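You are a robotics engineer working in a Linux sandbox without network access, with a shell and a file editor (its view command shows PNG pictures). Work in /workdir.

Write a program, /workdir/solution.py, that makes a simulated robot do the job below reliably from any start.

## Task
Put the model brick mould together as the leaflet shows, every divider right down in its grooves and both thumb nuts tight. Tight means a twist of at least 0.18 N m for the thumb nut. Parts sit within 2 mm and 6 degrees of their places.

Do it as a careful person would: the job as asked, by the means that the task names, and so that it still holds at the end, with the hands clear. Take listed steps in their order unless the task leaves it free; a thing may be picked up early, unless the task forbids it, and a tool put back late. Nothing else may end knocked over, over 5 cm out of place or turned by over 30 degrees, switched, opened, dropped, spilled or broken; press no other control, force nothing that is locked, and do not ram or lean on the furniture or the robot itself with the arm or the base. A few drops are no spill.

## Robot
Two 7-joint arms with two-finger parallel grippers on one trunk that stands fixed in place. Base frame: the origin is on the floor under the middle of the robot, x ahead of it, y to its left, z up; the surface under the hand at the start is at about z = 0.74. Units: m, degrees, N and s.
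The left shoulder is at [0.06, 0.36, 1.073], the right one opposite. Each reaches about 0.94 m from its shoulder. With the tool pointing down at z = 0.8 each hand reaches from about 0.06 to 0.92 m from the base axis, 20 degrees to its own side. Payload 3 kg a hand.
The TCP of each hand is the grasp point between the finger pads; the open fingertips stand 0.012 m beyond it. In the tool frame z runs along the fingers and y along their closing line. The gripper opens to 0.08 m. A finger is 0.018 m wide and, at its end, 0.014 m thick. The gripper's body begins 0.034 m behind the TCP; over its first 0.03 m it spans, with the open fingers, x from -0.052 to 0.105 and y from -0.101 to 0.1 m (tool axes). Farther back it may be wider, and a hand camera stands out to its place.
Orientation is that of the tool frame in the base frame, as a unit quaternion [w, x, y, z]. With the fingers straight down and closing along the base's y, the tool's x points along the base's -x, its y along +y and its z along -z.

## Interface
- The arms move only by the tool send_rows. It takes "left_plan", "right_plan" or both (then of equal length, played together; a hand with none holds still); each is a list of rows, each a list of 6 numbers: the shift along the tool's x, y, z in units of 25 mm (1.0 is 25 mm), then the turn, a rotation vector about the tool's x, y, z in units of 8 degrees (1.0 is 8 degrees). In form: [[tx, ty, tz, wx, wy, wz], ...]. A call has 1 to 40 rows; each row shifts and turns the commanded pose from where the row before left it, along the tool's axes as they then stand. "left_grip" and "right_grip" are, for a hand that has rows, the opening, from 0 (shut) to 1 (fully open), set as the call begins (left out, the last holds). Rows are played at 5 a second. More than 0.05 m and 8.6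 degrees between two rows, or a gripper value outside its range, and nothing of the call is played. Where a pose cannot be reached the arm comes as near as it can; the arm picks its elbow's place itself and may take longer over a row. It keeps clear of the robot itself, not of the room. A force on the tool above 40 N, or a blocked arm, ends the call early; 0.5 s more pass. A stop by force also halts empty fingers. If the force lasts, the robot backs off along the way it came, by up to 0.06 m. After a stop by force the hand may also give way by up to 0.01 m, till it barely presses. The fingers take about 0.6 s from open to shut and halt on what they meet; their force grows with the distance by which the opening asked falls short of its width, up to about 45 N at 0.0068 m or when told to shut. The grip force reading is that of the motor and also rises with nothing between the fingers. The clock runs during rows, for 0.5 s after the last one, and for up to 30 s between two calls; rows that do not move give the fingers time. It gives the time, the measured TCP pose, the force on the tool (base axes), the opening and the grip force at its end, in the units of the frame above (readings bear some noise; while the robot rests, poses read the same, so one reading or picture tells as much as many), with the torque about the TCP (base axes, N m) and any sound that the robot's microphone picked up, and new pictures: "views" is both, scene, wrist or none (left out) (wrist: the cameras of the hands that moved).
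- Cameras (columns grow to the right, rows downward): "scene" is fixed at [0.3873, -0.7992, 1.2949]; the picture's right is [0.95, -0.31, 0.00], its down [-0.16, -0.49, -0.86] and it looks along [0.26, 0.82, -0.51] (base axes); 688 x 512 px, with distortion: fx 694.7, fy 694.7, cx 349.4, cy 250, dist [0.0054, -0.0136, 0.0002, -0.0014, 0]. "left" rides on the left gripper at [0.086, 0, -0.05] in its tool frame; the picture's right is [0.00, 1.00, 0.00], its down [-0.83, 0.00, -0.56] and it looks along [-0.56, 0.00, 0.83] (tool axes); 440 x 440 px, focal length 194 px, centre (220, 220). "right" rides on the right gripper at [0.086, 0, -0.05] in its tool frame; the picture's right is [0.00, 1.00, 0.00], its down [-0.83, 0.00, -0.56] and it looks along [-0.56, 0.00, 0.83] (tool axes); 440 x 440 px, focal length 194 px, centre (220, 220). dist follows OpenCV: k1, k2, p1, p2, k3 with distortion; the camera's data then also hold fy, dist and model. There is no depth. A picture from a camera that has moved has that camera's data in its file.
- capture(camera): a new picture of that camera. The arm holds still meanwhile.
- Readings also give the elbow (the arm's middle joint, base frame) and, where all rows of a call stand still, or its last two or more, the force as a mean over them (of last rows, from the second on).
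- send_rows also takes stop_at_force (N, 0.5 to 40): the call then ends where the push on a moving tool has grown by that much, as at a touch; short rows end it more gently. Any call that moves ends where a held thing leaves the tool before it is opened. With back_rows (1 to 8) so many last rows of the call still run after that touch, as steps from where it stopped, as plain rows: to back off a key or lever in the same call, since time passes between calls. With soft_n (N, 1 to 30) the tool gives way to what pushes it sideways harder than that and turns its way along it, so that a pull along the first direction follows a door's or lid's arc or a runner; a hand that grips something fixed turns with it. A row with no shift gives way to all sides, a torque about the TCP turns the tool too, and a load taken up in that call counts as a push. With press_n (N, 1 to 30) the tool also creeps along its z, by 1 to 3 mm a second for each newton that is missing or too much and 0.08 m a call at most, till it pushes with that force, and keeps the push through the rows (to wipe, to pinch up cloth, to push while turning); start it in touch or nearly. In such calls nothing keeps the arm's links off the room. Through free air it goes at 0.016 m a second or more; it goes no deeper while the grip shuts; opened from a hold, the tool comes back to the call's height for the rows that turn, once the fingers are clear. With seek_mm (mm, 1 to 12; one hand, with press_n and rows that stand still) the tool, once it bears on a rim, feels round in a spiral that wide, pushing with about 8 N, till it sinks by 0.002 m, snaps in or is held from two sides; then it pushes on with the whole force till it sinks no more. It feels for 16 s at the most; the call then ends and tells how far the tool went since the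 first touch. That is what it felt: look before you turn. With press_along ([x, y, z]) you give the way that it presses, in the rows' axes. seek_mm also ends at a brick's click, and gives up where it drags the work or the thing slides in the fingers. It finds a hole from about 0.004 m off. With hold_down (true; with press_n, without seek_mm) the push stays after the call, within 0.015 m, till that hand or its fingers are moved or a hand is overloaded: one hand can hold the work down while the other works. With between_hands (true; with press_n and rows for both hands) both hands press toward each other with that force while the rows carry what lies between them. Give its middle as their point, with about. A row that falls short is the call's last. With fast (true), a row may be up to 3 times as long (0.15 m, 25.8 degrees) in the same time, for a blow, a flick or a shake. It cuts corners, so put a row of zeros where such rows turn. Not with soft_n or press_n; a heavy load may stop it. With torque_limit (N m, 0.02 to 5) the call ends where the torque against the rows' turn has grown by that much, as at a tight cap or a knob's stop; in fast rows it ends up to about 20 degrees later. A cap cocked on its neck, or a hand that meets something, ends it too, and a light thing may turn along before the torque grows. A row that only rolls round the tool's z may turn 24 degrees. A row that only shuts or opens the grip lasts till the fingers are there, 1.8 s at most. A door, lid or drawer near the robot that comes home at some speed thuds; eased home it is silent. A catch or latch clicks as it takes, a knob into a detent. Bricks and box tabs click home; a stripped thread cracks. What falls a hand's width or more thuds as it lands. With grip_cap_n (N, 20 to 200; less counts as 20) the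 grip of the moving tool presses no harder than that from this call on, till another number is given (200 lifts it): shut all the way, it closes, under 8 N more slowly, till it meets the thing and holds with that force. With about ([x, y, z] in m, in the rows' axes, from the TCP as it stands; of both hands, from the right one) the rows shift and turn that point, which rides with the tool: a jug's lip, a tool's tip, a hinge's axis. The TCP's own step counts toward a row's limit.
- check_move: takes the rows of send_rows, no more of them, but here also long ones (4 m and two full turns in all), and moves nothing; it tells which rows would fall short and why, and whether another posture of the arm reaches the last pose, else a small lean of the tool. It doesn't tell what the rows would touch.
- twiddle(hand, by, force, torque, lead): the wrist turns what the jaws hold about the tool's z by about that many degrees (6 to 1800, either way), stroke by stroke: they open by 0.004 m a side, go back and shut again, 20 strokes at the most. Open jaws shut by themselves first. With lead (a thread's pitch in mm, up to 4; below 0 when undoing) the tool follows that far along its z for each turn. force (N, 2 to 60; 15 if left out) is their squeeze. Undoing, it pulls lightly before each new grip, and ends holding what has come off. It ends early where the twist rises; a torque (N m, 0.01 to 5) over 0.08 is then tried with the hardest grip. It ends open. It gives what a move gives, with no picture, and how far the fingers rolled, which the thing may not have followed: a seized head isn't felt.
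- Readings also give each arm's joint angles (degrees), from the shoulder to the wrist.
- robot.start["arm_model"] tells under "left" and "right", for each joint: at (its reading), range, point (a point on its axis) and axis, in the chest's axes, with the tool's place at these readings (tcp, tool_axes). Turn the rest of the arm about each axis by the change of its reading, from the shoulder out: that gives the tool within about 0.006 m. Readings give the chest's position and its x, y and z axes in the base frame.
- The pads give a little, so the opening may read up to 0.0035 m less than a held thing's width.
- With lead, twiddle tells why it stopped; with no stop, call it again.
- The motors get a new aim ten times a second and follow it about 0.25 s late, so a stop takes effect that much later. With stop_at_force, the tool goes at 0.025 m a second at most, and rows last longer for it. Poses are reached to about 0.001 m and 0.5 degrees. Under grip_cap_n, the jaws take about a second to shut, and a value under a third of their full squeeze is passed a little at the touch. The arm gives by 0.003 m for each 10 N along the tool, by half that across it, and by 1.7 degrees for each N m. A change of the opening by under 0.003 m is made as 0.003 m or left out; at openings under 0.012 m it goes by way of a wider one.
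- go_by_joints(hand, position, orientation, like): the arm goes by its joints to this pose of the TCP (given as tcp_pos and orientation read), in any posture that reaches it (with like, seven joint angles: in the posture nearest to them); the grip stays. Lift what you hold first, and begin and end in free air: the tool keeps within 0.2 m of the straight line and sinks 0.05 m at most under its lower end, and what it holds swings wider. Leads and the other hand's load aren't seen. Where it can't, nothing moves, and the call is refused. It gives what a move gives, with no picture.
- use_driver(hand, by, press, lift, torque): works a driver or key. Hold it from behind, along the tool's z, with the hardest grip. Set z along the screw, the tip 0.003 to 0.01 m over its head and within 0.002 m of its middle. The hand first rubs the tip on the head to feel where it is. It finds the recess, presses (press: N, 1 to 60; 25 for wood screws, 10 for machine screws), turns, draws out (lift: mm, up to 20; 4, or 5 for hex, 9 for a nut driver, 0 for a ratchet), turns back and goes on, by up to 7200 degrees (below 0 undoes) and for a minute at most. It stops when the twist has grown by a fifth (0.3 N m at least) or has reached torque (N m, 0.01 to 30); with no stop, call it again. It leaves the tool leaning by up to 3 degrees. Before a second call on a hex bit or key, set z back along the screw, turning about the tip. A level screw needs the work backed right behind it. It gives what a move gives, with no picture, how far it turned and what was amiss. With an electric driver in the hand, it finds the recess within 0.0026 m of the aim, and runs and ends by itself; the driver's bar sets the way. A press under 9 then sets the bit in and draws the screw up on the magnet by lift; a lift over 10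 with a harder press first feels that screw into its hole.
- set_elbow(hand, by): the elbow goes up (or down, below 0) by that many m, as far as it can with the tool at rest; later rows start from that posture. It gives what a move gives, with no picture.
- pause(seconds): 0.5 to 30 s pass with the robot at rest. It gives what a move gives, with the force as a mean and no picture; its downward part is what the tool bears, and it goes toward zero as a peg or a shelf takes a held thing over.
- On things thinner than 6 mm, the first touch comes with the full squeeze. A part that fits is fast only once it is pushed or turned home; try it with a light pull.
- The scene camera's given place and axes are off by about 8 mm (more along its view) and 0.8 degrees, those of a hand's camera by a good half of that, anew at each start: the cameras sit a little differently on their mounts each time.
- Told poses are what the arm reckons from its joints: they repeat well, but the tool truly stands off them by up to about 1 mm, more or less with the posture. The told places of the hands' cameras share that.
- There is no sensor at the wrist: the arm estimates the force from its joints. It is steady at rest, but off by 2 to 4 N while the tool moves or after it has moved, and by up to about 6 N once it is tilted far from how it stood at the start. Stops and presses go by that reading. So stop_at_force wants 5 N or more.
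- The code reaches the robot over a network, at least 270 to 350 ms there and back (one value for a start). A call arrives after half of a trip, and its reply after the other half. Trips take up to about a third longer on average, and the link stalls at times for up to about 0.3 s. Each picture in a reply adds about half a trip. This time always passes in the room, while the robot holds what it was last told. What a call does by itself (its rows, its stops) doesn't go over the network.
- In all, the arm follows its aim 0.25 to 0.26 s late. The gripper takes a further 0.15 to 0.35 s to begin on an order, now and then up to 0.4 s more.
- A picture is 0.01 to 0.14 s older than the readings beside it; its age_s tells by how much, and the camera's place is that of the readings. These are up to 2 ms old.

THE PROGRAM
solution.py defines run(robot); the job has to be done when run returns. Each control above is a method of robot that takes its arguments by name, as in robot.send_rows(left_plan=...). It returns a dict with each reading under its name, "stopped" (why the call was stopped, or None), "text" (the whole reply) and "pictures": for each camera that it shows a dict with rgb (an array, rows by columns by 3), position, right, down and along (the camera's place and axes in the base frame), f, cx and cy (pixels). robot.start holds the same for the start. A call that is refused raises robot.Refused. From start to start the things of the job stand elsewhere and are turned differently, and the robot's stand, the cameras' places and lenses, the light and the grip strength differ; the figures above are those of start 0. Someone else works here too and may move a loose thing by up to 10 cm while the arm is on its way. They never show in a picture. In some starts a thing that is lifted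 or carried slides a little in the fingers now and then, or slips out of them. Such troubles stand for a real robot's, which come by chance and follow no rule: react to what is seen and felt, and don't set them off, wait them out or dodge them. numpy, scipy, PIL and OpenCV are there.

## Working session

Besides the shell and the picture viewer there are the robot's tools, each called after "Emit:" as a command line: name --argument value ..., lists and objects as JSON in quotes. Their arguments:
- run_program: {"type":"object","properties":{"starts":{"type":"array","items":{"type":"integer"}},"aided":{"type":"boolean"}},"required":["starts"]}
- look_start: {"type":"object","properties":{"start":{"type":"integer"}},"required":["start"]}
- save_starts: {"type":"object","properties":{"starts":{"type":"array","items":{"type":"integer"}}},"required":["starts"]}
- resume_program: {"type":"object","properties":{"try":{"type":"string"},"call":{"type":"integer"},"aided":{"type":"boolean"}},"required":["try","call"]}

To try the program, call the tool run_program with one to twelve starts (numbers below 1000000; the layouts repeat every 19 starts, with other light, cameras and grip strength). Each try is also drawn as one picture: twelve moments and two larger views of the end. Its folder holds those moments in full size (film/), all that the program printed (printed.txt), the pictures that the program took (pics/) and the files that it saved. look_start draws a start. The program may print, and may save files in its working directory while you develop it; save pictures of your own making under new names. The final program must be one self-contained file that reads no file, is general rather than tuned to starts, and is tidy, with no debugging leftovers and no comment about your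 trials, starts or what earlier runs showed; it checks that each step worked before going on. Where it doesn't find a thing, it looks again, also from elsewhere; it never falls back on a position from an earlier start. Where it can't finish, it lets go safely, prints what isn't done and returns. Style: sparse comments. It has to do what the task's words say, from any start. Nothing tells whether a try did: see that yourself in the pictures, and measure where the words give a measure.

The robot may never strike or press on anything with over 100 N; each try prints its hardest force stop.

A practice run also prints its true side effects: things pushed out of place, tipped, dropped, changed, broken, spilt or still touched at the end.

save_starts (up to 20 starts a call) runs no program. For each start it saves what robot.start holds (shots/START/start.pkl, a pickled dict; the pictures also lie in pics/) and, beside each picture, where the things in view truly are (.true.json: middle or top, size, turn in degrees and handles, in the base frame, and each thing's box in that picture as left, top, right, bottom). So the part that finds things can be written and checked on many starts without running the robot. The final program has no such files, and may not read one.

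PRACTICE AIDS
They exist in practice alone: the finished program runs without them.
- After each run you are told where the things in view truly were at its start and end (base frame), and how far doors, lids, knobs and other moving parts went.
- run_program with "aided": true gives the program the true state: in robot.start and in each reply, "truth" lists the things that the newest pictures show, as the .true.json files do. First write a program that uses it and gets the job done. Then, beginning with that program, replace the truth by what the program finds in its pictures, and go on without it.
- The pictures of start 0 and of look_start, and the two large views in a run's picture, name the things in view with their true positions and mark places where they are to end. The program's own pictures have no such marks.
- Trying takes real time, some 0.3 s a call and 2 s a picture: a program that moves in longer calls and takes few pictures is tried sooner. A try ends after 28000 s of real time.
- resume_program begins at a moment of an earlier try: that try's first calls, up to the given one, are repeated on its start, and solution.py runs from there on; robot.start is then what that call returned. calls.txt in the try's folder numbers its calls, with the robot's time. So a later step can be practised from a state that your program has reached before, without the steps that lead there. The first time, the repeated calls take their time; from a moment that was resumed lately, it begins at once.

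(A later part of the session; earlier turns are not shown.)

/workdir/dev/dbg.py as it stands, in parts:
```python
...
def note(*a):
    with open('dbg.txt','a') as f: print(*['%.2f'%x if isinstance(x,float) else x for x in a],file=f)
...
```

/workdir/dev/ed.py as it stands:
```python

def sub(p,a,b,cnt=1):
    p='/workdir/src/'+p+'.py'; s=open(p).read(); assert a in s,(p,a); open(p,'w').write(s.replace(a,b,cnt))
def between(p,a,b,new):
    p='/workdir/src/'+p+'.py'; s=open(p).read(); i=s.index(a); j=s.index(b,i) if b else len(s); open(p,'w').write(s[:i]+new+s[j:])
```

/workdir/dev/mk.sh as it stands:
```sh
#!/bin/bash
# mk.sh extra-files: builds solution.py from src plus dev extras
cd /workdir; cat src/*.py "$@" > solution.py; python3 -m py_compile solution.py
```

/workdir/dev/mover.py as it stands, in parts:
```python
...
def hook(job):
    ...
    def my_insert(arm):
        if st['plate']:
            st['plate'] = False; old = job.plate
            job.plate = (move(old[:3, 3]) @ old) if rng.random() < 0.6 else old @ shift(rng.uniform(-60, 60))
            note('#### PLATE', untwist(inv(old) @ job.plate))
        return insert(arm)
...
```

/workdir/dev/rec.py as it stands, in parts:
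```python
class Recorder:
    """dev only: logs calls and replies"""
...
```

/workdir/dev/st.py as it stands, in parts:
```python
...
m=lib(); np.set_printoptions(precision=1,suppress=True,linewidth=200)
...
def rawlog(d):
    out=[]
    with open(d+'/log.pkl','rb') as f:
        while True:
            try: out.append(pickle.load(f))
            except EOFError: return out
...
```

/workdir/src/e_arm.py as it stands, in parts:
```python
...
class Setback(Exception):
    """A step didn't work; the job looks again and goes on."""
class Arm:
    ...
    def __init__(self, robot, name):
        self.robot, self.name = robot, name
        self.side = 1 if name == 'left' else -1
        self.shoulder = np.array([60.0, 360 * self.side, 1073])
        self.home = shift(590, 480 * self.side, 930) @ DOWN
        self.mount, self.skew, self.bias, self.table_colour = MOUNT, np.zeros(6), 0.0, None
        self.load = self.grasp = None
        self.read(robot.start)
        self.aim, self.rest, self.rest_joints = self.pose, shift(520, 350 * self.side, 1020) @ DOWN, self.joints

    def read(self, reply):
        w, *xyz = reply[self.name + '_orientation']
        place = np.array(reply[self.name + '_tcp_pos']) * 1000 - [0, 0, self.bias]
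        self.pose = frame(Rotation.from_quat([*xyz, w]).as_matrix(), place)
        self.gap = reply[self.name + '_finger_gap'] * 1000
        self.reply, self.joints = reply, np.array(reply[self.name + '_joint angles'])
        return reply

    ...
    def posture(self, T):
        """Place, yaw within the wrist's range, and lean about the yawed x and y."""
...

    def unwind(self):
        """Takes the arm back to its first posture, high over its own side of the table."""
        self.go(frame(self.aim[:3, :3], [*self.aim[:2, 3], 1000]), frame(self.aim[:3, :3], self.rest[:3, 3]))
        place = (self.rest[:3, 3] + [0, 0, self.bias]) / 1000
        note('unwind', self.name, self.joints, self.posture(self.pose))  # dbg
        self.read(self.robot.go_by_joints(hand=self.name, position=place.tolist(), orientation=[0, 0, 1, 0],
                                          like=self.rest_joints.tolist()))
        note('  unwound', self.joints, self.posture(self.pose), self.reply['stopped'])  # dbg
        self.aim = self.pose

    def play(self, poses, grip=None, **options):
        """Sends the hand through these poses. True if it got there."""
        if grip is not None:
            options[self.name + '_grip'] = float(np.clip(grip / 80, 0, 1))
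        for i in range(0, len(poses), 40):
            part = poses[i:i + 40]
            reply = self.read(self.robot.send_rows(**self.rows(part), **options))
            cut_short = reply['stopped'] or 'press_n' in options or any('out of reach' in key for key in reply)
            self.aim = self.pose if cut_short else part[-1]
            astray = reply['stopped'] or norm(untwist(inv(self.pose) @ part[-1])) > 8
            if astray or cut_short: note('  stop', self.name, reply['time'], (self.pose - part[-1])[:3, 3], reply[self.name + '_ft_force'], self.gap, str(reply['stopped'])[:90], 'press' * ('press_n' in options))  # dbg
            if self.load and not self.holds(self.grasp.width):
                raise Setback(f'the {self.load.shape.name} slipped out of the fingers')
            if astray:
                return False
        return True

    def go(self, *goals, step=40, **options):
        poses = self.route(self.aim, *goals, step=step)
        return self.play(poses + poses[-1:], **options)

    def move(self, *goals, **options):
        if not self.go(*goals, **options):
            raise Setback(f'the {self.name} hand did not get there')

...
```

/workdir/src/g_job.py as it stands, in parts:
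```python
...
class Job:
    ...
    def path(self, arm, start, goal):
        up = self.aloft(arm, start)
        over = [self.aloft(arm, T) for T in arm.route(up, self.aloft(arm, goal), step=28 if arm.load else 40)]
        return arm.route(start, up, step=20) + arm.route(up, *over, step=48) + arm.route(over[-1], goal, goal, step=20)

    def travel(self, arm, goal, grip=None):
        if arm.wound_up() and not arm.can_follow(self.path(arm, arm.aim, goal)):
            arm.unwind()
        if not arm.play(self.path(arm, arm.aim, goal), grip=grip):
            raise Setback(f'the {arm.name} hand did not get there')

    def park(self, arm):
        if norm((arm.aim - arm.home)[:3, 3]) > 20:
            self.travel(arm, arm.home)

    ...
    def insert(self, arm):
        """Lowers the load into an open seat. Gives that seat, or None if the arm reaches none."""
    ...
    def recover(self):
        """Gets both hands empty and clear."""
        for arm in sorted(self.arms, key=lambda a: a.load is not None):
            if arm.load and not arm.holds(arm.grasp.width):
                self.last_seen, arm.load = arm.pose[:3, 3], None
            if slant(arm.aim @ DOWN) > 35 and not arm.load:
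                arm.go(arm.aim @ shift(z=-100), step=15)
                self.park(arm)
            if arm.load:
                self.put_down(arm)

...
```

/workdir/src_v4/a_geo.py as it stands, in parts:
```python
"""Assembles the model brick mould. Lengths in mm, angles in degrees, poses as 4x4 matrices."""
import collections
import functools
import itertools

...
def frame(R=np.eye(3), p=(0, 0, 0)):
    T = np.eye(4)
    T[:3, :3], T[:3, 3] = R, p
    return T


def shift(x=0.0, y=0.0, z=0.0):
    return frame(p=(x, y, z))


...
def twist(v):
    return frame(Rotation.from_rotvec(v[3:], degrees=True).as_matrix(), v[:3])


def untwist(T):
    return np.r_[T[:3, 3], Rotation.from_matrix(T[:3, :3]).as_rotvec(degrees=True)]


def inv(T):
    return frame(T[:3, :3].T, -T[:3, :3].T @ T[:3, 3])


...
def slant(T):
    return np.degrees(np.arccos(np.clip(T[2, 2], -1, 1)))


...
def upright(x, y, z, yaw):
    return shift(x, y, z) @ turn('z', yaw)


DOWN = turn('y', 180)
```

```bash
cd /workdir; cat > dev/fk.py <<'EOF'
import sys; sys.path.insert(0,'/workdir/dev')
from st import *
def fk(M,q):
    T=np.eye(4)
    for a,p,ax,v in zip(M['at'],M['point'],M['axis'],q):
        p=np.array(p)*1000; T=T@m.shift(*p)@m.twist(np.r_[0,0,0,np.array(ax)*(v-a)])@m.shift(*-p)
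    return m.shift(z=1073)@T@m.frame(np.array(M['tool_axes']).T,np.array(M['tcp'])*1000)
if __name__=='__main__':
    L=rawlog('/workdir/runs/017_start57'); M=L[0][2]['arm_model']['right']
    a=np.array(L[443][2]['right_joint angles']); b=np.array(L[0][2]['right_joint angles']); print(a,b,L[0][2]['right_tcp_pos'])
    for t in np.linspace(0,1,11):
        T=fk(M,a+(b-a)*t); print(T[:3,3],T[:3,2])
EOF
python3 dev/fk.py; grep -h -A1 "^unwind" runs/01[457]_*/dbg.txt | cut -c1-160 | grep -v "^--" | awk '!s[$0]++' | head -20
```

```text
[  81.4  -14.8  -72.2  129.4  152.5  -26.  -163.2] [ 12.9  -3.1   4.7 125.6   0.3  57.4  17.5] [0.5573, -0.2011, 1.0487]
[ 519.2 -348.9 1017.5] [ 0.5  0.1 -0.9]
[ 569.6 -362.7 1051. ] [ 0.7  0.1 -0.7]
[ 612.4 -356.9 1091.4] [ 0.8  0.1 -0.6]
[ 643.3 -332.4 1129.4] [ 0.8  0.2 -0.5]
[ 660.  -294.2 1156.6] [ 0.8  0.4 -0.5]
[ 662.2 -250.2 1167.6] [ 0.7  0.5 -0.5]
[ 651.7 -209.3 1160.9] [ 0.6  0.6 -0.6]
[ 631.5 -180.  1139.1] [ 0.4  0.5 -0.7]
[ 606. -168. 1108.] [ 0.3  0.4 -0.9]
[ 579.7 -175.8 1075.5] [ 0.1  0.2 -1. ]
[ 557.2 -201.7 1049.3] [ 0.  0. -1.]
unwind right [-65.3 -25.9  63.9 138.6  28.3  56.8 -20.2] [ 519.1 -350.6 1019.    -0.1    0.2   -0.2]
  unwound [ -4.1 -11.3   5.4 139.8   1.3  51.2   0.2] [ 520.1 -349.6 1019.2    0.1   -0.    -0.3] None
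unwind right [ 124.2   19.3 -124.7  138.9   19.7   54.1   60.5] [ 520.2 -351.2 1019.1  -74.5   -0.1    0.1]
  unwound [ -2.8 -11.2   3.9 139.6   1.2  51.5   0.3] [ 519.9 -350.  1020.     0.     0.2   -0. ] None
unwind right [  81.4  -14.8  -72.2  129.4  152.5  -26.  -163.2] [ 519.3 -349.6 1018.9   10.6   -0.2  -31.1]
!! it found no way there; nothing moved
unwind right [  83.5  -17.5  -72.3  130.   145.6  -27.3 -156.4] [ 520.3 -350.3 1020.8   10.6   -0.2  -31.2]
unwind right [  84.2  -17.8  -72.7  130.2  144.6  -27.3 -155.4] [ 520.8 -350.3 1019.8   10.6   -0.2  -31.2]
unwind right [  84.1  -18.1  -72.3  130.5  143.6  -27.5 -154.3] [ 520.  -349.8 1019.8   10.6   -0.2  -31.2]
unwind right [  83.7  -17.5  -72.4  130.1  145.3  -27.2 -156.1] [ 520.1 -350.3 1020.2   10.6   -0.2  -31.2]
unwind right [  83.9  -17.9  -72.4  130.2  144.4  -27.4 -155.2] [ 520.4 -350.2 1020.6   10.6   -0.2  -31.2]
unwind right [  83.5  -17.4  -72.3  130.1  145.6  -27.2 -156.2] [ 520.  -349.3 1020.1   10.6   -0.2  -31.2]
unwind right [  83.8  -17.8  -72.3  130.2  144.6  -27.4 -155.4] [ 520.  -350.4 1020.4   10.6   -0.2  -31.2]
unwind right [  84.5  -18.2  -72.7  130.3  143.6  -27.5 -154.4] [ 520.7 -349.7 1020.    10.6   -0.2  -31.2]
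unwind right [  84.3  -18.6  -72.3  130.6  142.7  -27.6 -153.5] [ 520.2 -350.1 1020.2   10.7   -0.1  -31.2]
unwind right [  84.7  -19.   -72.4  130.7  141.7  -27.8 -152.5] [ 520.3 -350.1 1020.1   10.6   -0.2  -31.2]
unwind right [  85.2  -19.4  -72.5  130.7  140.8  -28.1 -151.7] [ 520.8 -350.2 1020.4   10.6   -0.2  -31.2]
check right every row is in reach
unwind right [  84.3  -18.5  -72.3  130.7  142.7  -27.6 -153.5] [ 519.8 -350.  1019.5   10.6   -0.2  -31.1]
unwind right [  84.9  -18.9  -72.5  130.7  141.8  -27.9 -152.5] [ 520.6 -349.2 1019.9   10.7   -0.1  -31.2]
```

```bash
cd /workdir; cat > /tmp/e4.py <<'EOF'
import sys; sys.path.insert(0,'/workdir/dev')
from ed import *
between('e_arm',"    def unwind(self):","    def play(",'''    def unwind(self):
        """Takes the arm back to its first posture, high over its own side of the table, if there is a way."""
        self.go(*(frame(self.aim[:3, :3], place) for place in ([*self.aim[:2, 3], 1000], [520, 350 * self.side, 1020])))
        note('unwind', self.name, self.joints, self.posture(self.pose))  # dbg
        for x, y, z in ((0.58, 0.3, 1.13), (0.52, 0.35, 1.02), (0.52, 0.2, 1.1), (0.52, 0.46, 1.1)):
            with contextlib.suppress(self.robot.Refused):
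                self.read(self.robot.go_by_joints(hand=self.name, position=[x, y * self.side, z], orientation=[0, 0, 1, 0],
                                                  like=self.rest_joints.tolist()))
                note('  unwound', self.joints, self.posture(self.pose), self.reply['stopped'])  # dbg
                self.aim = self.pose
                return

    def tuck(self):
        """Raises an elbow that has swung out towards the walls."""
        if self.side * self.reply[self.name + '_elbow'][1] > 0.49:
            before = self.reply[self.name + '_elbow'], self.joints, self.reply['time']  # dbg
            self.read(self.robot.set_elbow(hand=self.name, by=0.25))
            note('tuck', self.name, *before, '->', self.reply[self.name + '_elbow'], self.joints, self.reply['time'], untwist(inv(self.aim) @ self.pose), self.reply['stopped'])  # dbg

''')
sub('e_arm',"self.aim, self.rest, self.rest_joints = self.pose, shift(520, 350 * self.side, 1020) @ DOWN, self.joints","self.aim, self.rest_joints = self.pose, self.joints")
sub('a_geo',"import collections\n","import collections\nimport contextlib\n")
sub('g_job','''        if not arm.play(self.path(arm, arm.aim, goal), grip=grip):
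            raise Setback(f'the {arm.name} hand did not get there')
''','''        poses = self.path(arm, arm.aim, goal)
        leg = 6 if max(slant(T @ DOWN) for T in poses) > 35 else 40
        for i in range(0, len(poses), leg):
            arrived = arm.play(poses[i:i + leg], grip=grip)
            arm.tuck()
            if not arrived:
                raise Setback(f'the {arm.name} hand did not get there')
''')
EOF
python3 /tmp/e4.py; cat dev/rec.py; cat > dev/x_elbow.py <<'EOF'

def run(robot):
    robot = Recorder(robot); job = Job(robot); R, A = job.arms
    def P(q): return upright(*q[:4]) @ twist(np.r_[0, 0, 0, q[4:], 0]) @ DOWN
    def show(t, a=A): note(t, a.posture(a.pose), a.reply[a.name + '_elbow'], a.joints, untwist(inv(a.aim) @ a.pose), [k for k in a.reply if 'reach' in k])
    for a in job.arms: job.park(a)
    for q in ([500, 44, 864, -90, 0, -45], [500, 47, 867, -82, -22, -43], [497, 70, 897, -90, 0, -60], [499, 24, 932, -60, -44, -78], [499, 24, 932, -60, 44, -78]):
        try:
            job.travel(A, P([500, 300, 830, 0, 0, 0])); show('aside')
            job.travel(A, P(q)); show('meet')
            A.move(A.aim @ shift(z=-130)); show('back')
            job.park(A); show('home')
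        except (Setback, robot.Refused) as e: note('!!', e)
    for q in ([636, -246, 832, 51, 0, 0], [575, -261, 873, 0, 0, 0], [597, -230, 872, -75, 0, 0], [655, -268, 824, 16, 0, 0]): job.travel(R, P(q)); show('r', R)
    R.go(P([581, -288, 830, 10, 0, -32])); show('r', R); R.go(P([500, -240, 835, 11, 0, -36])); show('r', R)
    R.unwind(); show('r', R); job.park(R); show('r', R)
    print(robot.set_elbow(hand='right', by=0.25)['text'][:400]); print(robot.set_elbow(hand='right', by=0.25)['text'][:400])
EOF
dev/mk.sh dev/rec.py dev/dbg.py dev/x_elbow.py
```

```text
class Recorder:
    """dev only: logs calls and replies"""
    def __init__(self, robot):
        self._r = robot; self.count = -1; self.truth = None; self.Refused = robot.Refused
        self.start = robot.start
        self._add('start', {}, robot.start)
    def _add(self, name, k, r):
        d = {a: b for a, b in r.items() if a != 'pictures'}
        d['pictures'] = {c: {**p, 'rgb': cv2.imencode('.png', p['rgb'])[1]} for c, p in (r.get('pictures') or {}).items()}
        import pickle
        self.count += 1; self.truth = r.get('truth')
        with open('log.pkl', 'ab') as f: pickle.dump((name, k, d), f)
    def __getattr__(self, name):
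        def f(**k):
            r = getattr(self._r, name)(**k); self._add(name, k, r); return r
        return f
```

Emit:
run_program --starts '[55]' --aided true

```text
start 55: the program ran to its end; ended at 146 s after 68 calls; force stops 0; side effects: none; picture: runs/018_start55/film.png
truly, at the start (base frame, m): mould plate middle [0.691, -0.029, 0.768], turned -122.0 degrees; slotted spine middle [0.793, 0.253, 0.764], turned -87.0 degrees; mould divider middle [0.586, 0.304, 0.769], turned -87.0 degrees; mould divider middle [0.591, 0.184, 0.769], turned -87.0 degrees; mould divider middle [0.651, 0.307, 0.769], turned -87.0 degrees; mould divider middle [0.656, 0.187, 0.769], turned -87.0 degrees; mould divider middle [0.718, 0.25, 0.769], turned -87.0 degrees; side rail middle [0.755, -0.32, 0.762], turned -89.0 degrees; clamp bar middle [0.639, -0.231, 0.752], turned -89.0 degrees; side rail middle [0.82, -0.319, 0.762], turned -89.0 degrees; clamp bar middle [0.64, -0.291, 0.752], turned -89.0 degrees; thumb nut middle [0.606, -0.357, 0.761], turned -89.0 degrees; thumb nut middle [0.667, -0.406, 0.761], turned -89.0 degrees; divider parts board middle [0.698, 0.249, 0.75], turned -87.0 degrees; clamp parts board middle [0.715, -0.32, 0.744], turned -89.0 degrees; mould leaflet middle [0.973, 0.048, 0.873], turned -92.0 degrees
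truly, at the end (base frame, m): mould plate middle [0.691, -0.029, 0.768], turned -122.0 degrees; slotted spine middle [0.793, 0.253, 0.764], turned -87.0 degrees; mould divider middle [0.586, 0.304, 0.769], turned -87.0 degrees; mould divider middle [0.591, 0.184, 0.769], turned -87.0 degrees; mould divider middle [0.651, 0.307, 0.769], turned -87.0 degrees; mould divider middle [0.656, 0.187, 0.769], turned -87.0 degrees; mould divider middle [0.718, 0.25, 0.769], turned -87.0 degrees; side rail middle [0.755, -0.32, 0.762], turned -89.0 degrees; clamp bar middle [0.639, -0.231, 0.752], turned -89.0 degrees; side rail middle [0.82, -0.319, 0.762], turned -89.0 degrees; clamp bar middle [0.64, -0.291, 0.752], turned -89.0 degrees; thumb nut middle [0.606, -0.357, 0.761], turned -89.0 degrees; thumb nut middle [0.667, -0.406, 0.761], turned -89.0 degrees; clamp parts board middle [0.715, -0.32, 0.744], turned -89.0 degrees; divider parts board middle [0.698, 0.249, 0.75], turned -87.0 degrees
time: 144.1
left_tcp_pos: [0.5087, 0.0561, 0.957]
left_orientation: [0.63, 0.341, 0.696, 0.041]
left_ft_force: [2.1, 0.4, 1.3]
left_torque: [-0.19, 0.29, -0.3]
left_finger_gap: 0.08
left_grip_force: 0.1
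left_joint angles: [133.5, -25.3, -99.7, 149.6, -163.3, 58.9, 118.3]
left_elbow: [0.2209, 0.4109, 1.353]
right_tcp_pos: [0.589, -0.4801, 0.9308]
right_orientation: [-0.001, 0.002, 1.0, -0.003]
righ
time: 145.3
left_tcp_pos: [0.5087, 0.0561, 0.957]
left_orientation: [0.63, 0.341, 0.696, 0.041]
left_ft_force: [2.0, 0.1, 1.2]
left_torque: [-0.17, 0.25, -0.28]
left_finger_gap: 0.08
left_grip_force: 0.1
left_joint angles: [133.5, -25.3, -99.7, 149.6, -163.3, 58.9, 118.3]
left_elbow: [0.2209, 0.4109, 1.353]
right_tcp_pos: [0.589, -0.4801, 0.9308]
right_orientation: [-0.001, 0.002, 1.0, -0.003]
rig
```

```bash
cd /workdir; cut -c1-250 runs/018_start55/dbg.txt
```

```text
aside [500.5 300.2 829.8   0.   -0.   -0.1] [0.2019, 0.342, 1.3669] [  6.5  11.3   1.1 148.   -0.6  20.6   8.2] [-0.5  0.2  0.2  0.  -0.1  0. ] []
tuck left [0.3089, 0.5058, 1.225] [-45.3  55.   64.5 139.6 -29.2   6.1 -57.8] 14.90 -> [0.2471, 0.3379, 1.3401] [ -10.    22.9   41.   133.5   75.6   25.8 -133.5] 17.90 [-0.4  0.6  0.   0.1 -0.2  0.1] None
meet [500.4  43.9 863.8 -90.    0.  -45.1] [0.2471, 0.3379, 1.3401] [ -10.    22.9   41.   133.5   75.5   25.7 -133.4] [ 0.1  0.4  0.2  0.  -0.1  0. ] []
back [500.3 136.1 956.  -90.1  -0.  -45. ] [0.1401, 0.336, 1.3888] [ -19.6    0.2   36.8  141.6   67.8   46.8 -125.7] [ 0.1  0.3 -0.2  0.1  0.   0. ] []
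home [590.6 480.2 929.5  -0.1  -0.1  -0. ] [0.191, 0.4099, 1.3681] [-32.4  11.2  19.7 127.7  -5.6  41.8  -8.9] [-0.6  0.2  0.5  0.1  0.   0.1] []
aside [500.6 300.2 829.4   0.   -0.1  -0. ] [0.2068, 0.3771, 1.364] [-20.4  12.9  25.5 147.5 -15.   21.4  18.4] [-0.6  0.2  0.6  0.1  0.  -0. ] []
tuck left [0.3119, 0.5321, 1.19] [-49.   63.3  69.8 132.2 -21.   28.3 -54.1] 38.00 -> [0.2528, 0.329, 1.3341] [  -2.    23.2   27.3  128.1   59.5   45.4 -108. ] 40.80 [-0.6  0.1 -0.1  0.2 -0.1  0.2] None
meet [500.3  46.9 867.1 -82.3 -22.  -43. ] [0.254, 0.3292, 1.3339] [  -2.    23.5   27.4  128.    59.5   45.2 -108. ] [-0.2  0.2 -0.1  0.2  0.1  0.2] []
back [532.3 138.5 953.6 -82.3 -22.  -43. ] [0.203, 0.3528, 1.367] [  -9.9   11.8   22.3  127.6   51.3   61.6 -103.9] [-0.4  0.5 -0.1  0.2  0.1  0.2] []
home [590.8 480.2 929.7   0.2  -0.1  -0.1] [0.1951, 0.3929, 1.3691] [-14.7  10.6   2.  127.8  -0.4  41.6 -12.3] [-0.8  0.2  0.3  0.1 -0.1 -0.2] []
aside [499.9 299.6 829.9   0.2  -0.1  -0.1] [0.2031, 0.351, 1.3671] [ -1.2  11.4   8.2 147.9  -4.3  20.7  11.1] [ 0.1 -0.4  0.1  0.1 -0.1 -0.2] []
tuck left [0.2739, 0.579, 1.1859] [-59.8  63.   65.4 144.9 -53.5   0.7 -40.2] 60.80 -> [0.258, 0.4739, 1.3058] [ -50.5   39.    76.1  141.2   76.9   11.  -142. ] 64.30 [ 0.   0.   0.4 -0.  -0.1  0.1] None
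meet [497.7  69.7 896.8 -90.3   0.2 -60.2] [0.267, 0.473, 1.2993] [ -48.1   39.9   72.   138.7   66.3   22.3 -138.9] [ 0.   0.7  0.4  0.1 -0.2  0.3] []
back [497.  182.7 961.2 -90.2   0.3 -60.1] [0.1599, 0.4743, 1.362] [ -81.6   23.5   88.6  144.9   58.2   44.1 -131.4] [ 0.8  0.   0.3 -0.1 -0.1  0.2] []
home [590.8 479.2 929.4  -0.2   0.1   0.2] [0.216, 0.301, 1.3539] [-134.3  -20.7  120.7  126.6   25.1   45.4  -30.2] [-0.8 -0.8  0.6 -0.1  0.2  0.2] []
check left every row is in reach
aside [500.4 300.  829.2  -0.2   0.1   0.2] [0.1859, 0.2479, 1.353] [-116.2  -19.6  129.8  145.7   35.9   26.1  -18.1] [-0.4  0.   0.8 -0.1  0.2  0.2] []
check left every row is in reach
meet [499.4  23.9 931.6 -60.1 -43.8 -78.2] [0.2169, 0.218, 1.3221] [-123.5  -28.1  140.8  135.5  116.4   96.5 -123.7] [ 0.2  0.5  0.1 -0.  -0.1  0.2] []
back [498.4 154.3 932.4 -60.1 -43.8 -78.2] [0.2417, 0.2539, 1.3228] [-132.8  -29.   132.2  138.9  101.4  107.7 -127.4] [ 0.2  0.9 -0.3 -0.  -0.1  0.2] []
check left every row is in reach
home [590.4 479.6 929.2  -0.2  -0.1  -0.1] [0.2331, 0.2321, 1.318] [-121.8  -35.1  105.9  125.    43.9   53.3  -42.6] [-0.4 -0.4  0.8  0.1 -0.1  0.2] []
check left every row is in reach
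aside [500.2 300.  829.5  -0.2  -0.1  -0.1] [0.1649, 0.171, 1.3179] [-98.5 -33.5 114.  143.2  58.   36.7 -32.7] [-0.2  0.   0.5  0.1 -0.1  0.2] []
check left left hand would fall short: row 16, 17, 18, 19, 20 (row 16: the arm would meet the robot's body; short by 0.012 m and 4.0 degrees; another posture of 
unwind left [-71.6 -32.3  68.8 137.4  35.1  60.6 -25.5] [ 520.1  350.  1019.3   -0.2   -0.2   -0.1]
  unwound [  4.1  -6.3   2.4 117.1   0.3  69.4   6.3] [ 580.   299.6 1130.2   -0.1   -0.     0.1] None
  stop left 116.40 [1.7 4.7 4.1] [0.6, 0.4, -0.5] 80.00 None 
  stop left 117.50 [ 9.6 32.  25. ] [0.1, 0.9, -0.8] 80.00 None 
!! the left hand did not get there
r [ 636.  -246.   832.6   51.2    0.     0.1] [0.2779, -0.333, 1.3139] [  4.7  27.8   6.4 119.   -5.3  33.7 -36.4] [ 0.   0.  -0.6 -0.   0.1 -0.2] []
r [ 575.  -260.9  873.3    0.     0.    -0.2] [0.215, -0.3269, 1.3579] [ 12.8  14.4  -1.8 132.9   0.8  32.5  10.3] [ 0.   0.1 -0.3  0.  -0.2  0. ] []
r [ 596.6 -230.   872.3  -75.    -0.1   -0.1] [0.227, -0.299, 1.3472] [ 25.5  18.6 -11.7 126.8   6.3  35.1  84.4] [ 0.1 -0.4 -0.3  0.1 -0.1  0. ] []
r [ 655.4 -268.7  824.5   16.2    0.     0. ] [0.29, -0.3361, 1.3031] [  4.5  30.5   4.2 115.5  -3.8  34.1  -4.9] [-0.2 -0.8 -0.5 -0.   0.  -0.2] []
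r [ 581.  -288.2  830.6    9.8   -0.2  -32.2] [0.2638, -0.3408, 1.3269] [  4.1  24.3   3.2 147.6  -0.5 -23.9  -2.6] [-0.3 -0.2 -0.5  0.3 -0.2  0.1] []
  stop right 134.60 [ 24.3 -13.6   0.2] [0.7, -1.2, 0.0] 80.00 None 
r [ 524.3 -253.6  835.2   10.5   -0.1  -34.5] [0.2439, -0.3019, 1.3371] [ 20.2  21.5  -6.4 156.8   0.6 -32.6   3.9] [0. 0. 0. 0. 0. 0.] ['right hand out of reach, approached as far as the arm can']
unwind right [  0.8 -18.8   6.2 159.4  41.1   6.2 -43.1] [ 520.1 -351.4 1020.    10.7    0.2  -34.6]
  unwound [  2.   -6.3   4.3 117.1   0.6  69.2   5.9] [ 580.4 -300.1 1129.9    0.2    0.1   -0. ] None
r [ 580.4 -300.1 1129.9    0.2    0.1   -0. ] [0.107, -0.3521, 1.3961] [  2.   -6.3   4.3 117.1   0.6  69.2   5.9] [0. 0. 0. 0. 0. 0.] []
r [ 589.1 -480.2  930.3   -0.2   -0.3    0.1] [0.1949, -0.3852, 1.3691] [ -7.5  10.3  -5.3 128.    1.   41.8 -13.2] [ 0.9 -0.2 -0.3  0.3  0.1  0.2] []
```

```bash
cd /workdir; cat > /tmp/e5.py <<'EOF'
import sys; sys.path.insert(0,'/workdir/dev')
from ed import *
sub('g_job',"leg = 6 if","leg = 4 if")
sub('g_job','''key=lambda a: a.load is not None):
''','''key=lambda a: a.load is not None):
            arm.tuck()
''')
EOF
python3 /tmp/e5.py; sed -i 's/old @ shift(rng.uniform(-60, 60))/old @ shift(rng.uniform(-25, 25))/' dev/mover.py; dev/mk.sh dev/rec.py dev/dbg.py dev/drop.py dev/mover.py
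```

```text
(no output)
```

Emit:
run_program --starts '[55,57,58,59,60]' --aided true

```text
start 55: the program ran to its end; ended at 1696 s after 589 calls; force stops 1, the hardest at 40 N; side effects: none; picture: runs/019_start55/film.png
truly, at the start (base frame, m): mould plate middle [0.691, -0.029, 0.768], turned -122.0 degrees; slotted spine middle [0.793, 0.253, 0.764], turned -87.0 degrees; mould divider middle [0.586, 0.304, 0.769], turned -87.0 degrees; mould divider middle [0.591, 0.184, 0.769], turned -87.0 degrees; mould divider middle [0.651, 0.307, 0.769], turned -87.0 degrees; mould divider middle [0.656, 0.187, 0.769], turned -87.0 degrees; mould divider middle [0.718, 0.25, 0.769], turned -87.0 degrees; side rail middle [0.755, -0.32, 0.762], turned -89.0 degrees; clamp bar middle [0.639, -0.231, 0.752], turned -89.0 degrees; side rail middle [0.82, -0.319, 0.762], turned -89.0 degrees; clamp bar middle [0.64, -0.291, 0.752], turned -89.0 degrees; thumb nut middle [0.606, -0.357, 0.761], turned -89.0 degrees; thumb nut middle [0.667, -0.406, 0.761], turned -89.0 degrees; divider parts board middle [0.698, 0.249, 0.75], turned -87.0 degrees; clamp parts board middle [0.715, -0.32, 0.744], turned -89.0 degrees; mould leaflet middle [0.973, 0.048, 0.873], turned -92.0 degrees
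truly, at the end (base frame, m): mould plate middle [0.689, -0.029, 0.768], turned -122.0 degrees; slotted spine middle [0.689, -0.029, 0.767], turned -122.0 degrees; mould divider middle [0.729, 0.036, 0.777], turned -32.0 degrees; mould divider middle [0.67, -0.061, 0.777], turned 148.0 degrees; mould divider middle [0.709, 0.003, 0.777], turned 148.0 degrees; mould divider middle [0.65, -0.093, 0.777], turned 148.0 degrees; mould divider middle [0.689, -0.029, 0.777], turned 148.0 degrees; side rail middle [0.668, -0.015, 0.767], turned -122.0 degrees; clamp bar middle [0.638, -0.111, 0.782], turned -122.0 degrees; side rail middle [0.711, -0.042, 0.767], turned 58.0 degrees; clamp bar middle [0.74, 0.054, 0.782], turned -122.0 degrees; thumb nut middle [0.638, -0.111, 0.8], turned -106.0 degrees; thumb nut middle [0.74, 0.053, 0.8], turned -63.0 degrees; clamp parts board middle [0.715, -0.32, 0.744], turned -89.0 degrees; divider parts board middle [0.699, 0.25, 0.75], turned -88.0 degrees; sealed plaster tub middle [0.985, 0.565, 0.803], turned -75.0 degrees
the spine slipped out of the fingers
the rail slipped out of the fingers
the divider is not where it was
the divider slipped out of the fingers
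the divider slipped out of the fingers
the bar slipped out of the fingers
the nut is not where it was
the nut slipped out of the fingers
The mould is together and both nuts are tight.

start 57: the program ran to its end; ended at 1514 s after 475 calls; force stops 0; side effects: none; picture: runs/019_start57/film.png
truly, at the start (base frame, m): mould plate middle [0.695, 0.023, 0.768], turned -115.0 degrees; slotted spine middle [0.775, 0.305, 0.764], turned -98.0 degrees; mould divider middle [0.579, 0.391, 0.769], turned -98.0 degrees; mould divider middle [0.564, 0.272, 0.769], turned -98.0 degrees; mould divider middle [0.644, 0.383, 0.769], turned -98.0 degrees; mould divider middle [0.628, 0.264, 0.769], turned -98.0 degrees; mould divider middle [0.701, 0.315, 0.769], turned -98.0 degrees; side rail middle [0.749, -0.264, 0.762], turned -92.0 degrees; clamp bar middle [0.636, -0.171, 0.752], turned -92.0 degrees; side rail middle [0.814, -0.266, 0.762], turned -92.0 degrees; clamp bar middle [0.635, -0.231, 0.752], turned -92.0 degrees; thumb nut middle [0.598, -0.295, 0.761], turned -92.0 degrees; thumb nut middle [0.656, -0.346, 0.761], turned -92.0 degrees; divider parts board middle [0.681, 0.318, 0.75], turned -98.0 degrees; clamp parts board middle [0.709, -0.263, 0.744], turned -92.0 degrees
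truly, at the end (base frame, m): mould plate middle [0.694, 0.023, 0.768], turned -115.0 degrees; slotted spine middle [0.694, 0.024, 0.767], turned -115.0 degrees; mould divider middle [0.726, 0.092, 0.777], turned 155.0 degrees; mould divider middle [0.678, -0.011, 0.777], turned 154.0 degrees; mould divider middle [0.71, 0.058, 0.777], turned 154.0 degrees; mould divider middle [0.662, -0.045, 0.777], turned 155.0 degrees; mould divider middle [0.694, 0.024, 0.777], turned 154.0 degrees; side rail middle [0.671, 0.034, 0.767], turned -115.0 degrees; clamp bar middle [0.653, -0.064, 0.782], turned 64.0 degrees; side rail middle [0.716, 0.013, 0.767], turned 65.0 degrees; clamp bar middle [0.736, 0.111, 0.782], turned -116.0 degrees; thumb nut middle [0.652, -0.064, 0.8], turned -104.0 degrees; thumb nut middle [0.735, 0.111, 0.8], turned -58.0 degrees; divider parts board middle [0.681, 0.318, 0.75], turned -98.0 degrees; clamp parts board middle [0.709, -0.263, 0.744], turned -92.0 degrees; sealed plaster tub middle [0.985, 0.615, 0.803], turned -75.0 degrees
the spine slipped out of the fingers
the rail is not where it was
the divider is not where it was
the divider slipped out of the fingers
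the divider is not where it was
the divider is not where it was
the bar slipped out of the fingers
the bar had to be pulled into the open
The mould is together and both nuts are tight.

start 58: the program ran to its end; ended at 1572 s after 561 calls; force stops 1, the hardest at 40 N; side effects: none; picture: runs/019_start58/film.png
truly, at the start (base frame, m): mould plate middle [0.722, -0.024, 0.768], turned -97.0 degrees; slotted spine middle [0.831, 0.259, 0.764], turned -94.0 degrees; mould divider middle [0.63, 0.332, 0.769], turned -94.0 degrees; mould divider middle [0.622, 0.212, 0.769], turned -94.0 degrees; mould divider middle [0.695, 0.328, 0.769], turned -94.0 degrees; mould divider middle [0.687, 0.208, 0.769], turned -94.0 degrees; mould divider middle [0.756, 0.264, 0.769], turned -94.0 degrees; side rail middle [0.803, -0.318, 0.762], turned -91.0 degrees; clamp bar middle [0.69, -0.226, 0.752], turned -91.0 degrees; side rail middle [0.868, -0.32, 0.762], turned -91.0 degrees; clamp bar middle [0.689, -0.286, 0.752], turned -91.0 degrees; thumb nut middle [0.652, -0.35, 0.761], turned -91.0 degrees; thumb nut middle [0.711, -0.401, 0.761], turned -91.0 degrees; clamp parts board middle [0.763, -0.317, 0.744], turned -91.0 degrees; divider parts board middle [0.736, 0.265, 0.75], turned -94.0 degrees
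truly, at the end (base frame, m): mould plate middle [0.717, -0.022, 0.768], turned -95.0 degrees; slotted spine middle [0.717, -0.022, 0.767], turned 85.0 degrees; mould divider middle [0.71, -0.098, 0.777], turned 175.0 degrees; mould divider middle [0.717, -0.022, 0.777], turned 174.0 degrees; mould divider middle [0.724, 0.054, 0.777], turned 174.0 degrees; mould divider middle [0.713, -0.06, 0.777], turned 174.0 degrees; mould divider middle [0.72, 0.016, 0.777], turned 174.0 degrees; side rail middle [0.692, -0.02, 0.767], turned -95.0 degrees; clamp bar middle [0.708, -0.118, 0.782], turned -96.0 degrees; side rail middle [0.742, -0.024, 0.767], turned 84.0 degrees; clamp bar middle [0.726, 0.074, 0.782], turned 84.0 degrees; thumb nut middle [0.708, -0.118, 0.8], turned -99.0 degrees; thumb nut middle [0.726, 0.075, 0.8], turned -62.0 degrees; clamp parts board middle [0.763, -0.317, 0.744], turned -91.0 degrees; divider parts board middle [0.736, 0.265, 0.75], turned -94.0 degrees
the spine slipped out of the fingers
the rail is not where it was
the rail slipped out of the fingers
the divider slipped out of the fingers
the divider slipped out of the fingers
the nut slipped out of the fingers
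The mould is together and both nuts are tight.

start 59: the program ran to its end; ended at 1492 s after 486 calls; force stops 0; side effects: none; picture: runs/019_start59/film.png
truly, at the start (base frame, m): mould plate middle [0.661, 0.005, 0.768], turned -78.0 degrees; slotted spine middle [0.775, 0.294, 0.764], turned -89.0 degrees; mould divider middle [0.569, 0.351, 0.769], turned -89.0 degrees; mould divider middle [0.571, 0.231, 0.769], turned -89.0 degrees; mould divider middle [0.634, 0.352, 0.769], turned -89.0 degrees; mould divider middle [0.636, 0.232, 0.769], turned -89.0 degrees; mould divider middle [0.7, 0.293, 0.769], turned -89.0 degrees; side rail middle [0.748, -0.277, 0.762], turned -89.0 degrees; clamp bar middle [0.632, -0.189, 0.752], turned -89.0 degrees; side rail middle [0.818, -0.119, 0.761], turned -93.0 degrees; clamp bar middle [0.633, -0.249, 0.752], turned -89.0 degrees; thumb nut middle [0.599, -0.315, 0.761], turned -89.0 degrees; thumb nut middle [0.66, -0.364, 0.761], turned -89.0 degrees; divider parts board middle [0.68, 0.293, 0.75], turned -89.0 degrees; clamp parts board middle [0.708, -0.278, 0.744], turned -89.0 degrees; mould leaflet middle [0.984, -0.004, 0.873], turned -89.0 degrees
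truly, at the end (base frame, m): mould plate middle [0.661, 0.005, 0.768], turned -79.0 degrees; slotted spine middle [0.66, 0.005, 0.767], turned -79.0 degrees; mould divider middle [0.645, 0.08, 0.777], turned -169.0 degrees; mould divider middle [0.675, -0.069, 0.777], turned -168.0 degrees; mould divider middle [0.653, 0.042, 0.777], turned -168.0 degrees; mould divider middle [0.668, -0.032, 0.777], turned -169.0 degrees; mould divider middle [0.66, 0.005, 0.777], turned -169.0 degrees; side rail middle [0.636, 0.0, 0.767], turned -79.0 degrees; clamp bar middle [0.68, -0.09, 0.782], turned 102.0 degrees; side rail middle [0.685, 0.01, 0.767], turned 101.0 degrees; clamp bar middle [0.642, 0.1, 0.782], turned -79.0 degrees; thumb nut middle [0.642, 0.1, 0.8], turned -97.0 degrees; thumb nut middle [0.679, -0.09, 0.8], turned -86.0 degrees; divider parts board middle [0.68, 0.293, 0.75], turned -89.0 degrees; clamp parts board middle [0.708, -0.278, 0.744], turned -89.0 degrees; sealed plaster tub middle [0.985, 0.615, 0.803], turned -75.0 degrees
the spine slipped out of the fingers
the rail is not where it was
the rail slipped out of the fingers
the divider is not where it was
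the divider is not where it was
the bar slipped out of the fingers
the nut is not where it was
The mould is together and both nuts are tight.

start 60: the program ran to its end; ended at 1598 s after 578 calls; force stops 1, the hardest at 40 N; side effects: none; picture: runs/019_start60/film.png
truly, at the start (base frame, m): mould plate middle [0.66, 0.075, 0.768], turned -110.0 degrees; slotted spine middle [0.79, 0.36, 0.764], turned -89.0 degrees; mould divider middle [0.584, 0.416, 0.769], turned -89.0 degrees; mould divider middle [0.586, 0.296, 0.769], turned -89.0 degrees; mould divider middle [0.649, 0.417, 0.769], turned -89.0 degrees; mould divider middle [0.651, 0.297, 0.769], turned -89.0 degrees; mould divider middle [0.715, 0.358, 0.769], turned -89.0 degrees; side rail middle [0.755, -0.237, 0.762], turned -91.0 degrees; clamp bar middle [0.642, -0.145, 0.752], turned -91.0 degrees; side rail middle [0.82, -0.238, 0.762], turned -91.0 degrees; clamp bar middle [0.641, -0.205, 0.752], turned -91.0 degrees; thumb nut middle [0.605, -0.269, 0.761], turned -91.0 degrees; thumb nut middle [0.664, -0.32, 0.761], turned -91.0 degrees; divider parts board middle [0.695, 0.358, 0.75], turned -89.0 degrees; clamp parts board middle [0.715, -0.236, 0.744], turned -91.0 degrees
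truly, at the end (base frame, m): mould plate middle [0.658, 0.074, 0.768], turned -110.0 degrees; slotted spine middle [0.659, 0.075, 0.767], turned -110.0 degrees; mould divider middle [0.685, 0.146, 0.777], turned 160.0 degrees; mould divider middle [0.646, 0.039, 0.777], turned 160.0 degrees; mould divider middle [0.659, 0.075, 0.777], turned -20.0 degrees; mould divider middle [0.633, 0.003, 0.777], turned 160.0 degrees; mould divider middle [0.672, 0.11, 0.777], turned 160.0 degrees; side rail middle [0.635, 0.083, 0.767], turned -110.0 degrees; clamp bar middle [0.626, -0.017, 0.782], turned -110.0 degrees; side rail middle [0.682, 0.066, 0.767], turned 70.0 degrees; clamp bar middle [0.692, 0.166, 0.782], turned 70.0 degrees; thumb nut middle [0.625, -0.017, 0.8], turned -109.0 degrees; thumb nut middle [0.691, 0.166, 0.8], turned -54.0 degrees; divider parts board middle [0.694, 0.357, 0.75], turned -89.0 degrees; clamp parts board middle [0.715, -0.236, 0.744], turned -91.0 degrees
the spine slipped out of the fingers
the rail lies the other way round
the divider slipped out of the fingers
the divider slipped out of the fingers
the divider was missed
the bar slipped out of the fingers
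The mould is together and both nuts are tight.
```

```bash
cd /workdir; grep -n "rail" runs/019_start59/dbg.txt | cut -c1-170 | head -20; python3 - <<'EOF'
import sys; sys.path.insert(0,'/workdir/dev')
from st import *
L=rawlog('/workdir/runs/019_start59'); last=None
for i,(n,k,r) in enumerate(L[:140]):
    t=[(tuple(np.round(np.array(x['centre'])*1000).astype(int).tolist()),x['yaw']) for x in r.get('truth') or [] if 'rail' in x['name']]
    if t and t!=last: print(i,r.get('time'),t); last=t
EOF
```

```text
14:found rail [ 817.  -118.8  762.9] 0 top 4423 q 0.66
16:found rail [ 749.1 -277.   762.2] 0 top 4274 q 0.88
56:#### MOVED rail [44.6 70.2  0. ]
58:== rail right direct 41.20
59:pick rail right 80 False q -0.28 [-0.8 -0.4 -0.8 -6.4 -0.7  0.8] hand [859.9 -96.5 776.8  89.5 -15.    0. ] open 28 [48.   0.  28.5]
60:!! the rail is not where it was
62:search rail [861.6 -48.5 762.9]
64:found rail [ 818.  -119.9  760.8] 3 top 4362 q 0.86
65:== rail right direct 233.90
66:pick rail right 90 False q 0.88 [ 0.1  0.1  0.8  0.1 -0.1 -0.1] hand [ 817.5 -119.1  774.8   87.6   -6.1    3. ] open 28 [ 0.   0.  28.5]
71:!! the rail slipped out of the fingers
73:search rail [ 817.6 -119.4  828. ]
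75:found rail [ 808.1 -119.8  752.2] 91 top 5788 q 0.68
76:== rail right stage 280.20
77:pick rail right 107 False q 0.69 [ 0.7  1.2 -0.4  0.4 -0.1  0.5] hand [ 808.  -119.5  758.2   87.1   -1.3    3. ] open 45 [-0.   6.  14.5]
83:down rail [484.5  30.  746. ] 90.00 [469.9  30.7 751.6  90.2  -0.2   0.3] left 11.2
85:== rail right pass 329.10
86:pick rail right 124 True q 0.71 [-2.6  0.7 -0.9 -0.  -0.2  0. ] hand [470.   92.3 754.5  90.    0.   15. ] open 45 [-62.3   8.5  14.5]
105:judge rail 173 [-0.6 -0.2 -0.4 -0.3  0.2 -0. ] apart 1.1 q [0.6] | plate err [-0.8 -0.7  0.2] rel err [ 0.5 -0.3  0.3] true [ 0.1 25.5 25. ]
110:== rail right direct 421.30
0 0.0 [((748, -277, 762), -89.0), ((818, -119, 761), -93.0)]
95 262.6 [((748, -277, 762), -89.0), ((819, -119, 761), -93.0)]
96 264.3 [((748, -277, 762), -89.0), ((818, -119, 780), -93.0)]
97 265.6 [((748, -277, 762), -89.0), ((808, -120, 752), -93.0)]
114 311.7 [((748, -277, 762), -89.0), ((808, -120, 770), -93.0)]
115 313.8 [((748, -277, 762), -89.0), ((808, -120, 824), -93.0)]
117 319.6 [((748, -277, 762), -89.0), ((470, 32, 755), -90.0)]
118 322.5 [((748, -277, 762), -89.0), ((470, 33, 746), -90.0)]
130 375.3 [((748, -277, 762), -89.0), ((471, 33, 746), -91.0)]
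131 377.0 [((748, -277, 762), -89.0), ((470, 33, 763), -91.0)]
132 381.5 [((748, -277, 762), -89.0), ((498, -303, 809), -91.0)]
133 None [((748, -277, 762), -89.0), ((498, -302, 809), -91.0)]
136 384.9 [((748, -277, 762), -89.0), ((489, -257, 834), -107.0)]
137 386.6 [((748, -277, 762), -89.0), ((478, -188, 842), -130.0)]
138 388.3 [((748, -277, 762), -89.0), ((476, -111, 848), -153.0)]
139 389.9 [((748, -277, 762), -89.0), ((482, -31, 858), -177.0)]
```

View /workdir/runs/019_start59/film.png

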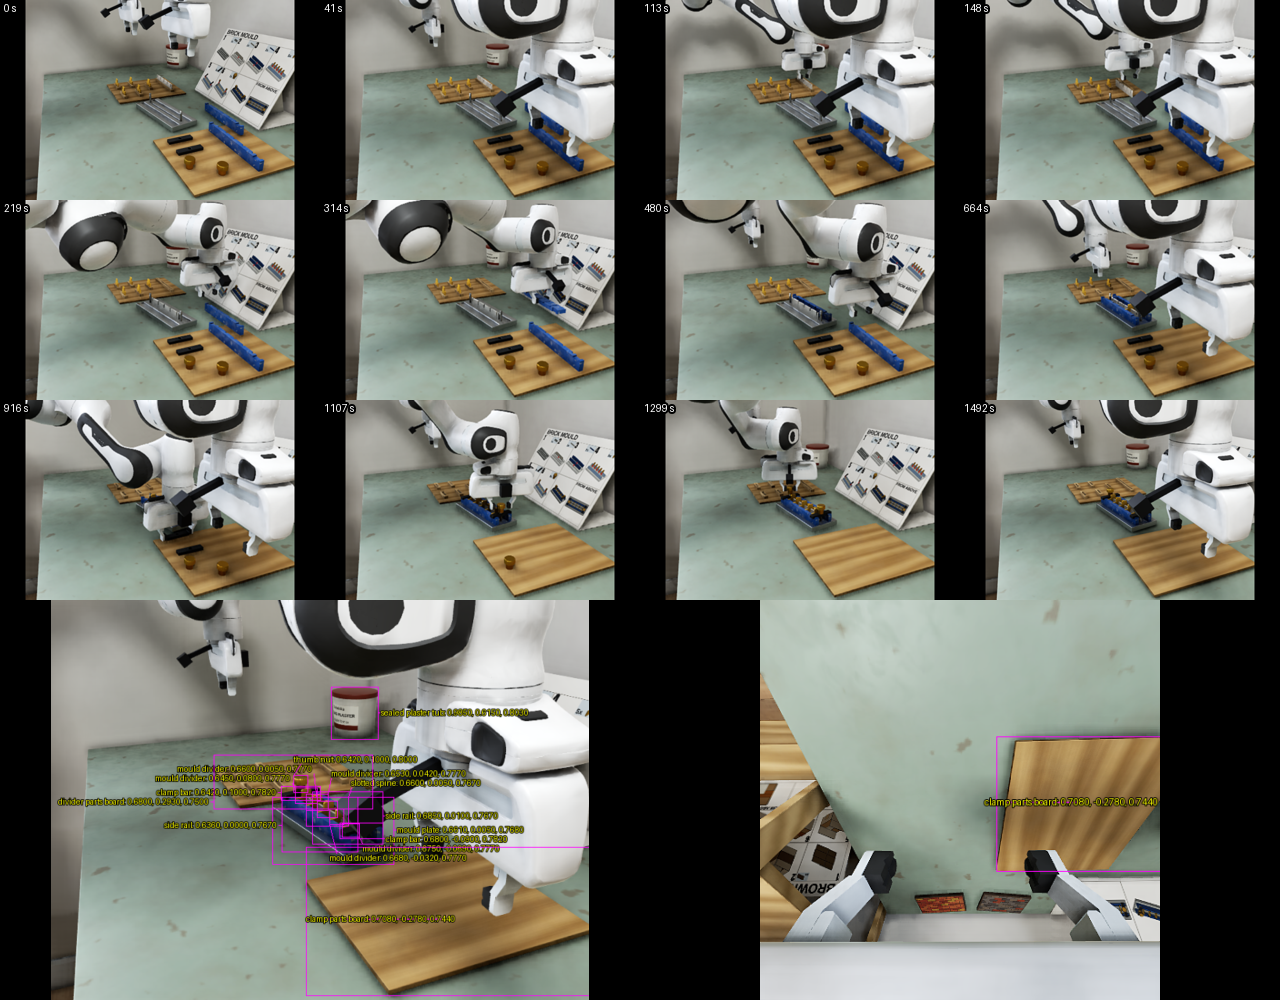

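Emit:
save_starts --starts '[500,501,502,503,504,505,506,507,508,509,510,511,512,513,514,515,516,517,518,519]'

```text
shots/500: start.pkl, pics/000_scene.true.json, pics/000_right.true.json, pics/000_left.true.json
shots/501: start.pkl, pics/000_scene.true.json, pics/000_right.true.json, pics/000_left.true.json
shots/502: start.pkl, pics/000_scene.true.json, pics/000_right.true.json, pics/000_left.true.json
shots/503: start.pkl, pics/000_scene.true.json, pics/000_right.true.json, pics/000_left.true.json
shots/504: start.pkl, pics/000_scene.true.json, pics/000_right.true.json, pics/000_left.true.json
shots/505: start.pkl, pics/000_scene.true.json, pics/000_right.true.json, pics/000_left.true.json
shots/506: start.pkl, pics/000_scene.true.json, pics/000_right.true.json, pics/000_left.true.json
shots/507: start.pkl, pics/000_scene.true.json, pics/000_right.true.json, pics/000_left.true.json
shots/508: start.pkl, pics/000_scene.true.json, pics/000_right.true.json, pics/000_left.true.json
shots/509: start.pkl, pics/000_scene.true.json, pics/000_right.true.json, pics/000_left.true.json
shots/510: start.pkl, pics/000_scene.true.json, pics/000_right.true.json, pics/000_left.true.json
shots/511: start.pkl, pics/000_scene.true.json, pics/000_right.true.json, pics/000_left.true.json
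shots/512: start.pkl, pics/000_scene.true.json, pics/000_right.true.json, pics/000_left.true.json
shots/513: start.pkl, pics/000_scene.true.json, pics/000_right.true.json, pics/000_left.true.json
shots/514: start.pkl, pics/000_scene.true.json, pics/000_right.true.json, pics/000_left.true.json
shots/515: start.pkl, pics/000_scene.true.json, pics/000_right.true.json, pics/000_left.true.json
shots/516: start.pkl, pics/000_scene.true.json, pics/000_right.true.json, pics/000_left.true.json
shots/517: start.pkl, pics/000_scene.true.json, pics/000_right.true.json, pics/000_left.true.json
shots/518: start.pkl, pics/000_scene.true.json, pics/000_right.true.json, pics/000_left.true.json
shots/519: start.pkl, pics/000_scene.true.json, pics/000_right.true.json, pics/000_left.true.json
```

Emit:
save_starts --starts '[520,521,522,523,524,525,526,527,528,529,530,531,532,533,534,535,536,537,538,539]'

```text
shots/520: start.pkl, pics/000_scene.true.json, pics/000_right.true.json, pics/000_left.true.json
shots/521: start.pkl, pics/000_scene.true.json, pics/000_right.true.json, pics/000_left.true.json
shots/522: start.pkl, pics/000_scene.true.json, pics/000_right.true.json, pics/000_left.true.json
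shots/523: start.pkl, pics/000_scene.true.json, pics/000_right.true.json, pics/000_left.true.json
shots/524: start.pkl, pics/000_scene.true.json, pics/000_right.true.json, pics/000_left.true.json
shots/525: start.pkl, pics/000_scene.true.json, pics/000_right.true.json, pics/000_left.true.json
shots/526: start.pkl, pics/000_scene.true.json, pics/000_right.true.json, pics/000_left.true.json
shots/527: start.pkl, pics/000_scene.true.json, pics/000_right.true.json, pics/000_left.true.json
shots/528: start.pkl, pics/000_scene.true.json, pics/000_right.true.json, pics/000_left.true.json
shots/529: start.pkl, pics/000_scene.true.json, pics/000_right.true.json, pics/000_left.true.json
shots/530: start.pkl, pics/000_scene.true.json, pics/000_right.true.json, pics/000_left.true.json
shots/531: start.pkl, pics/000_scene.true.json, pics/000_right.true.json, pics/000_left.true.json
shots/532: start.pkl, pics/000_scene.true.json, pics/000_right.true.json, pics/000_left.true.json
shots/533: start.pkl, pics/000_scene.true.json, pics/000_right.true.json, pics/000_left.true.json
shots/534: start.pkl, pics/000_scene.true.json, pics/000_right.true.json, pics/000_left.true.json
shots/535: start.pkl, pics/000_scene.true.json, pics/000_right.true.json, pics/000_left.true.json
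shots/536: start.pkl, pics/000_scene.true.json, pics/000_right.true.json, pics/000_left.true.json
shots/537: start.pkl, pics/000_scene.true.json, pics/000_right.true.json, pics/000_left.true.json
shots/538: start.pkl, pics/000_scene.true.json, pics/000_right.true.json, pics/000_left.true.json
shots/539: start.pkl, pics/000_scene.true.json, pics/000_right.true.json, pics/000_left.true.json
```

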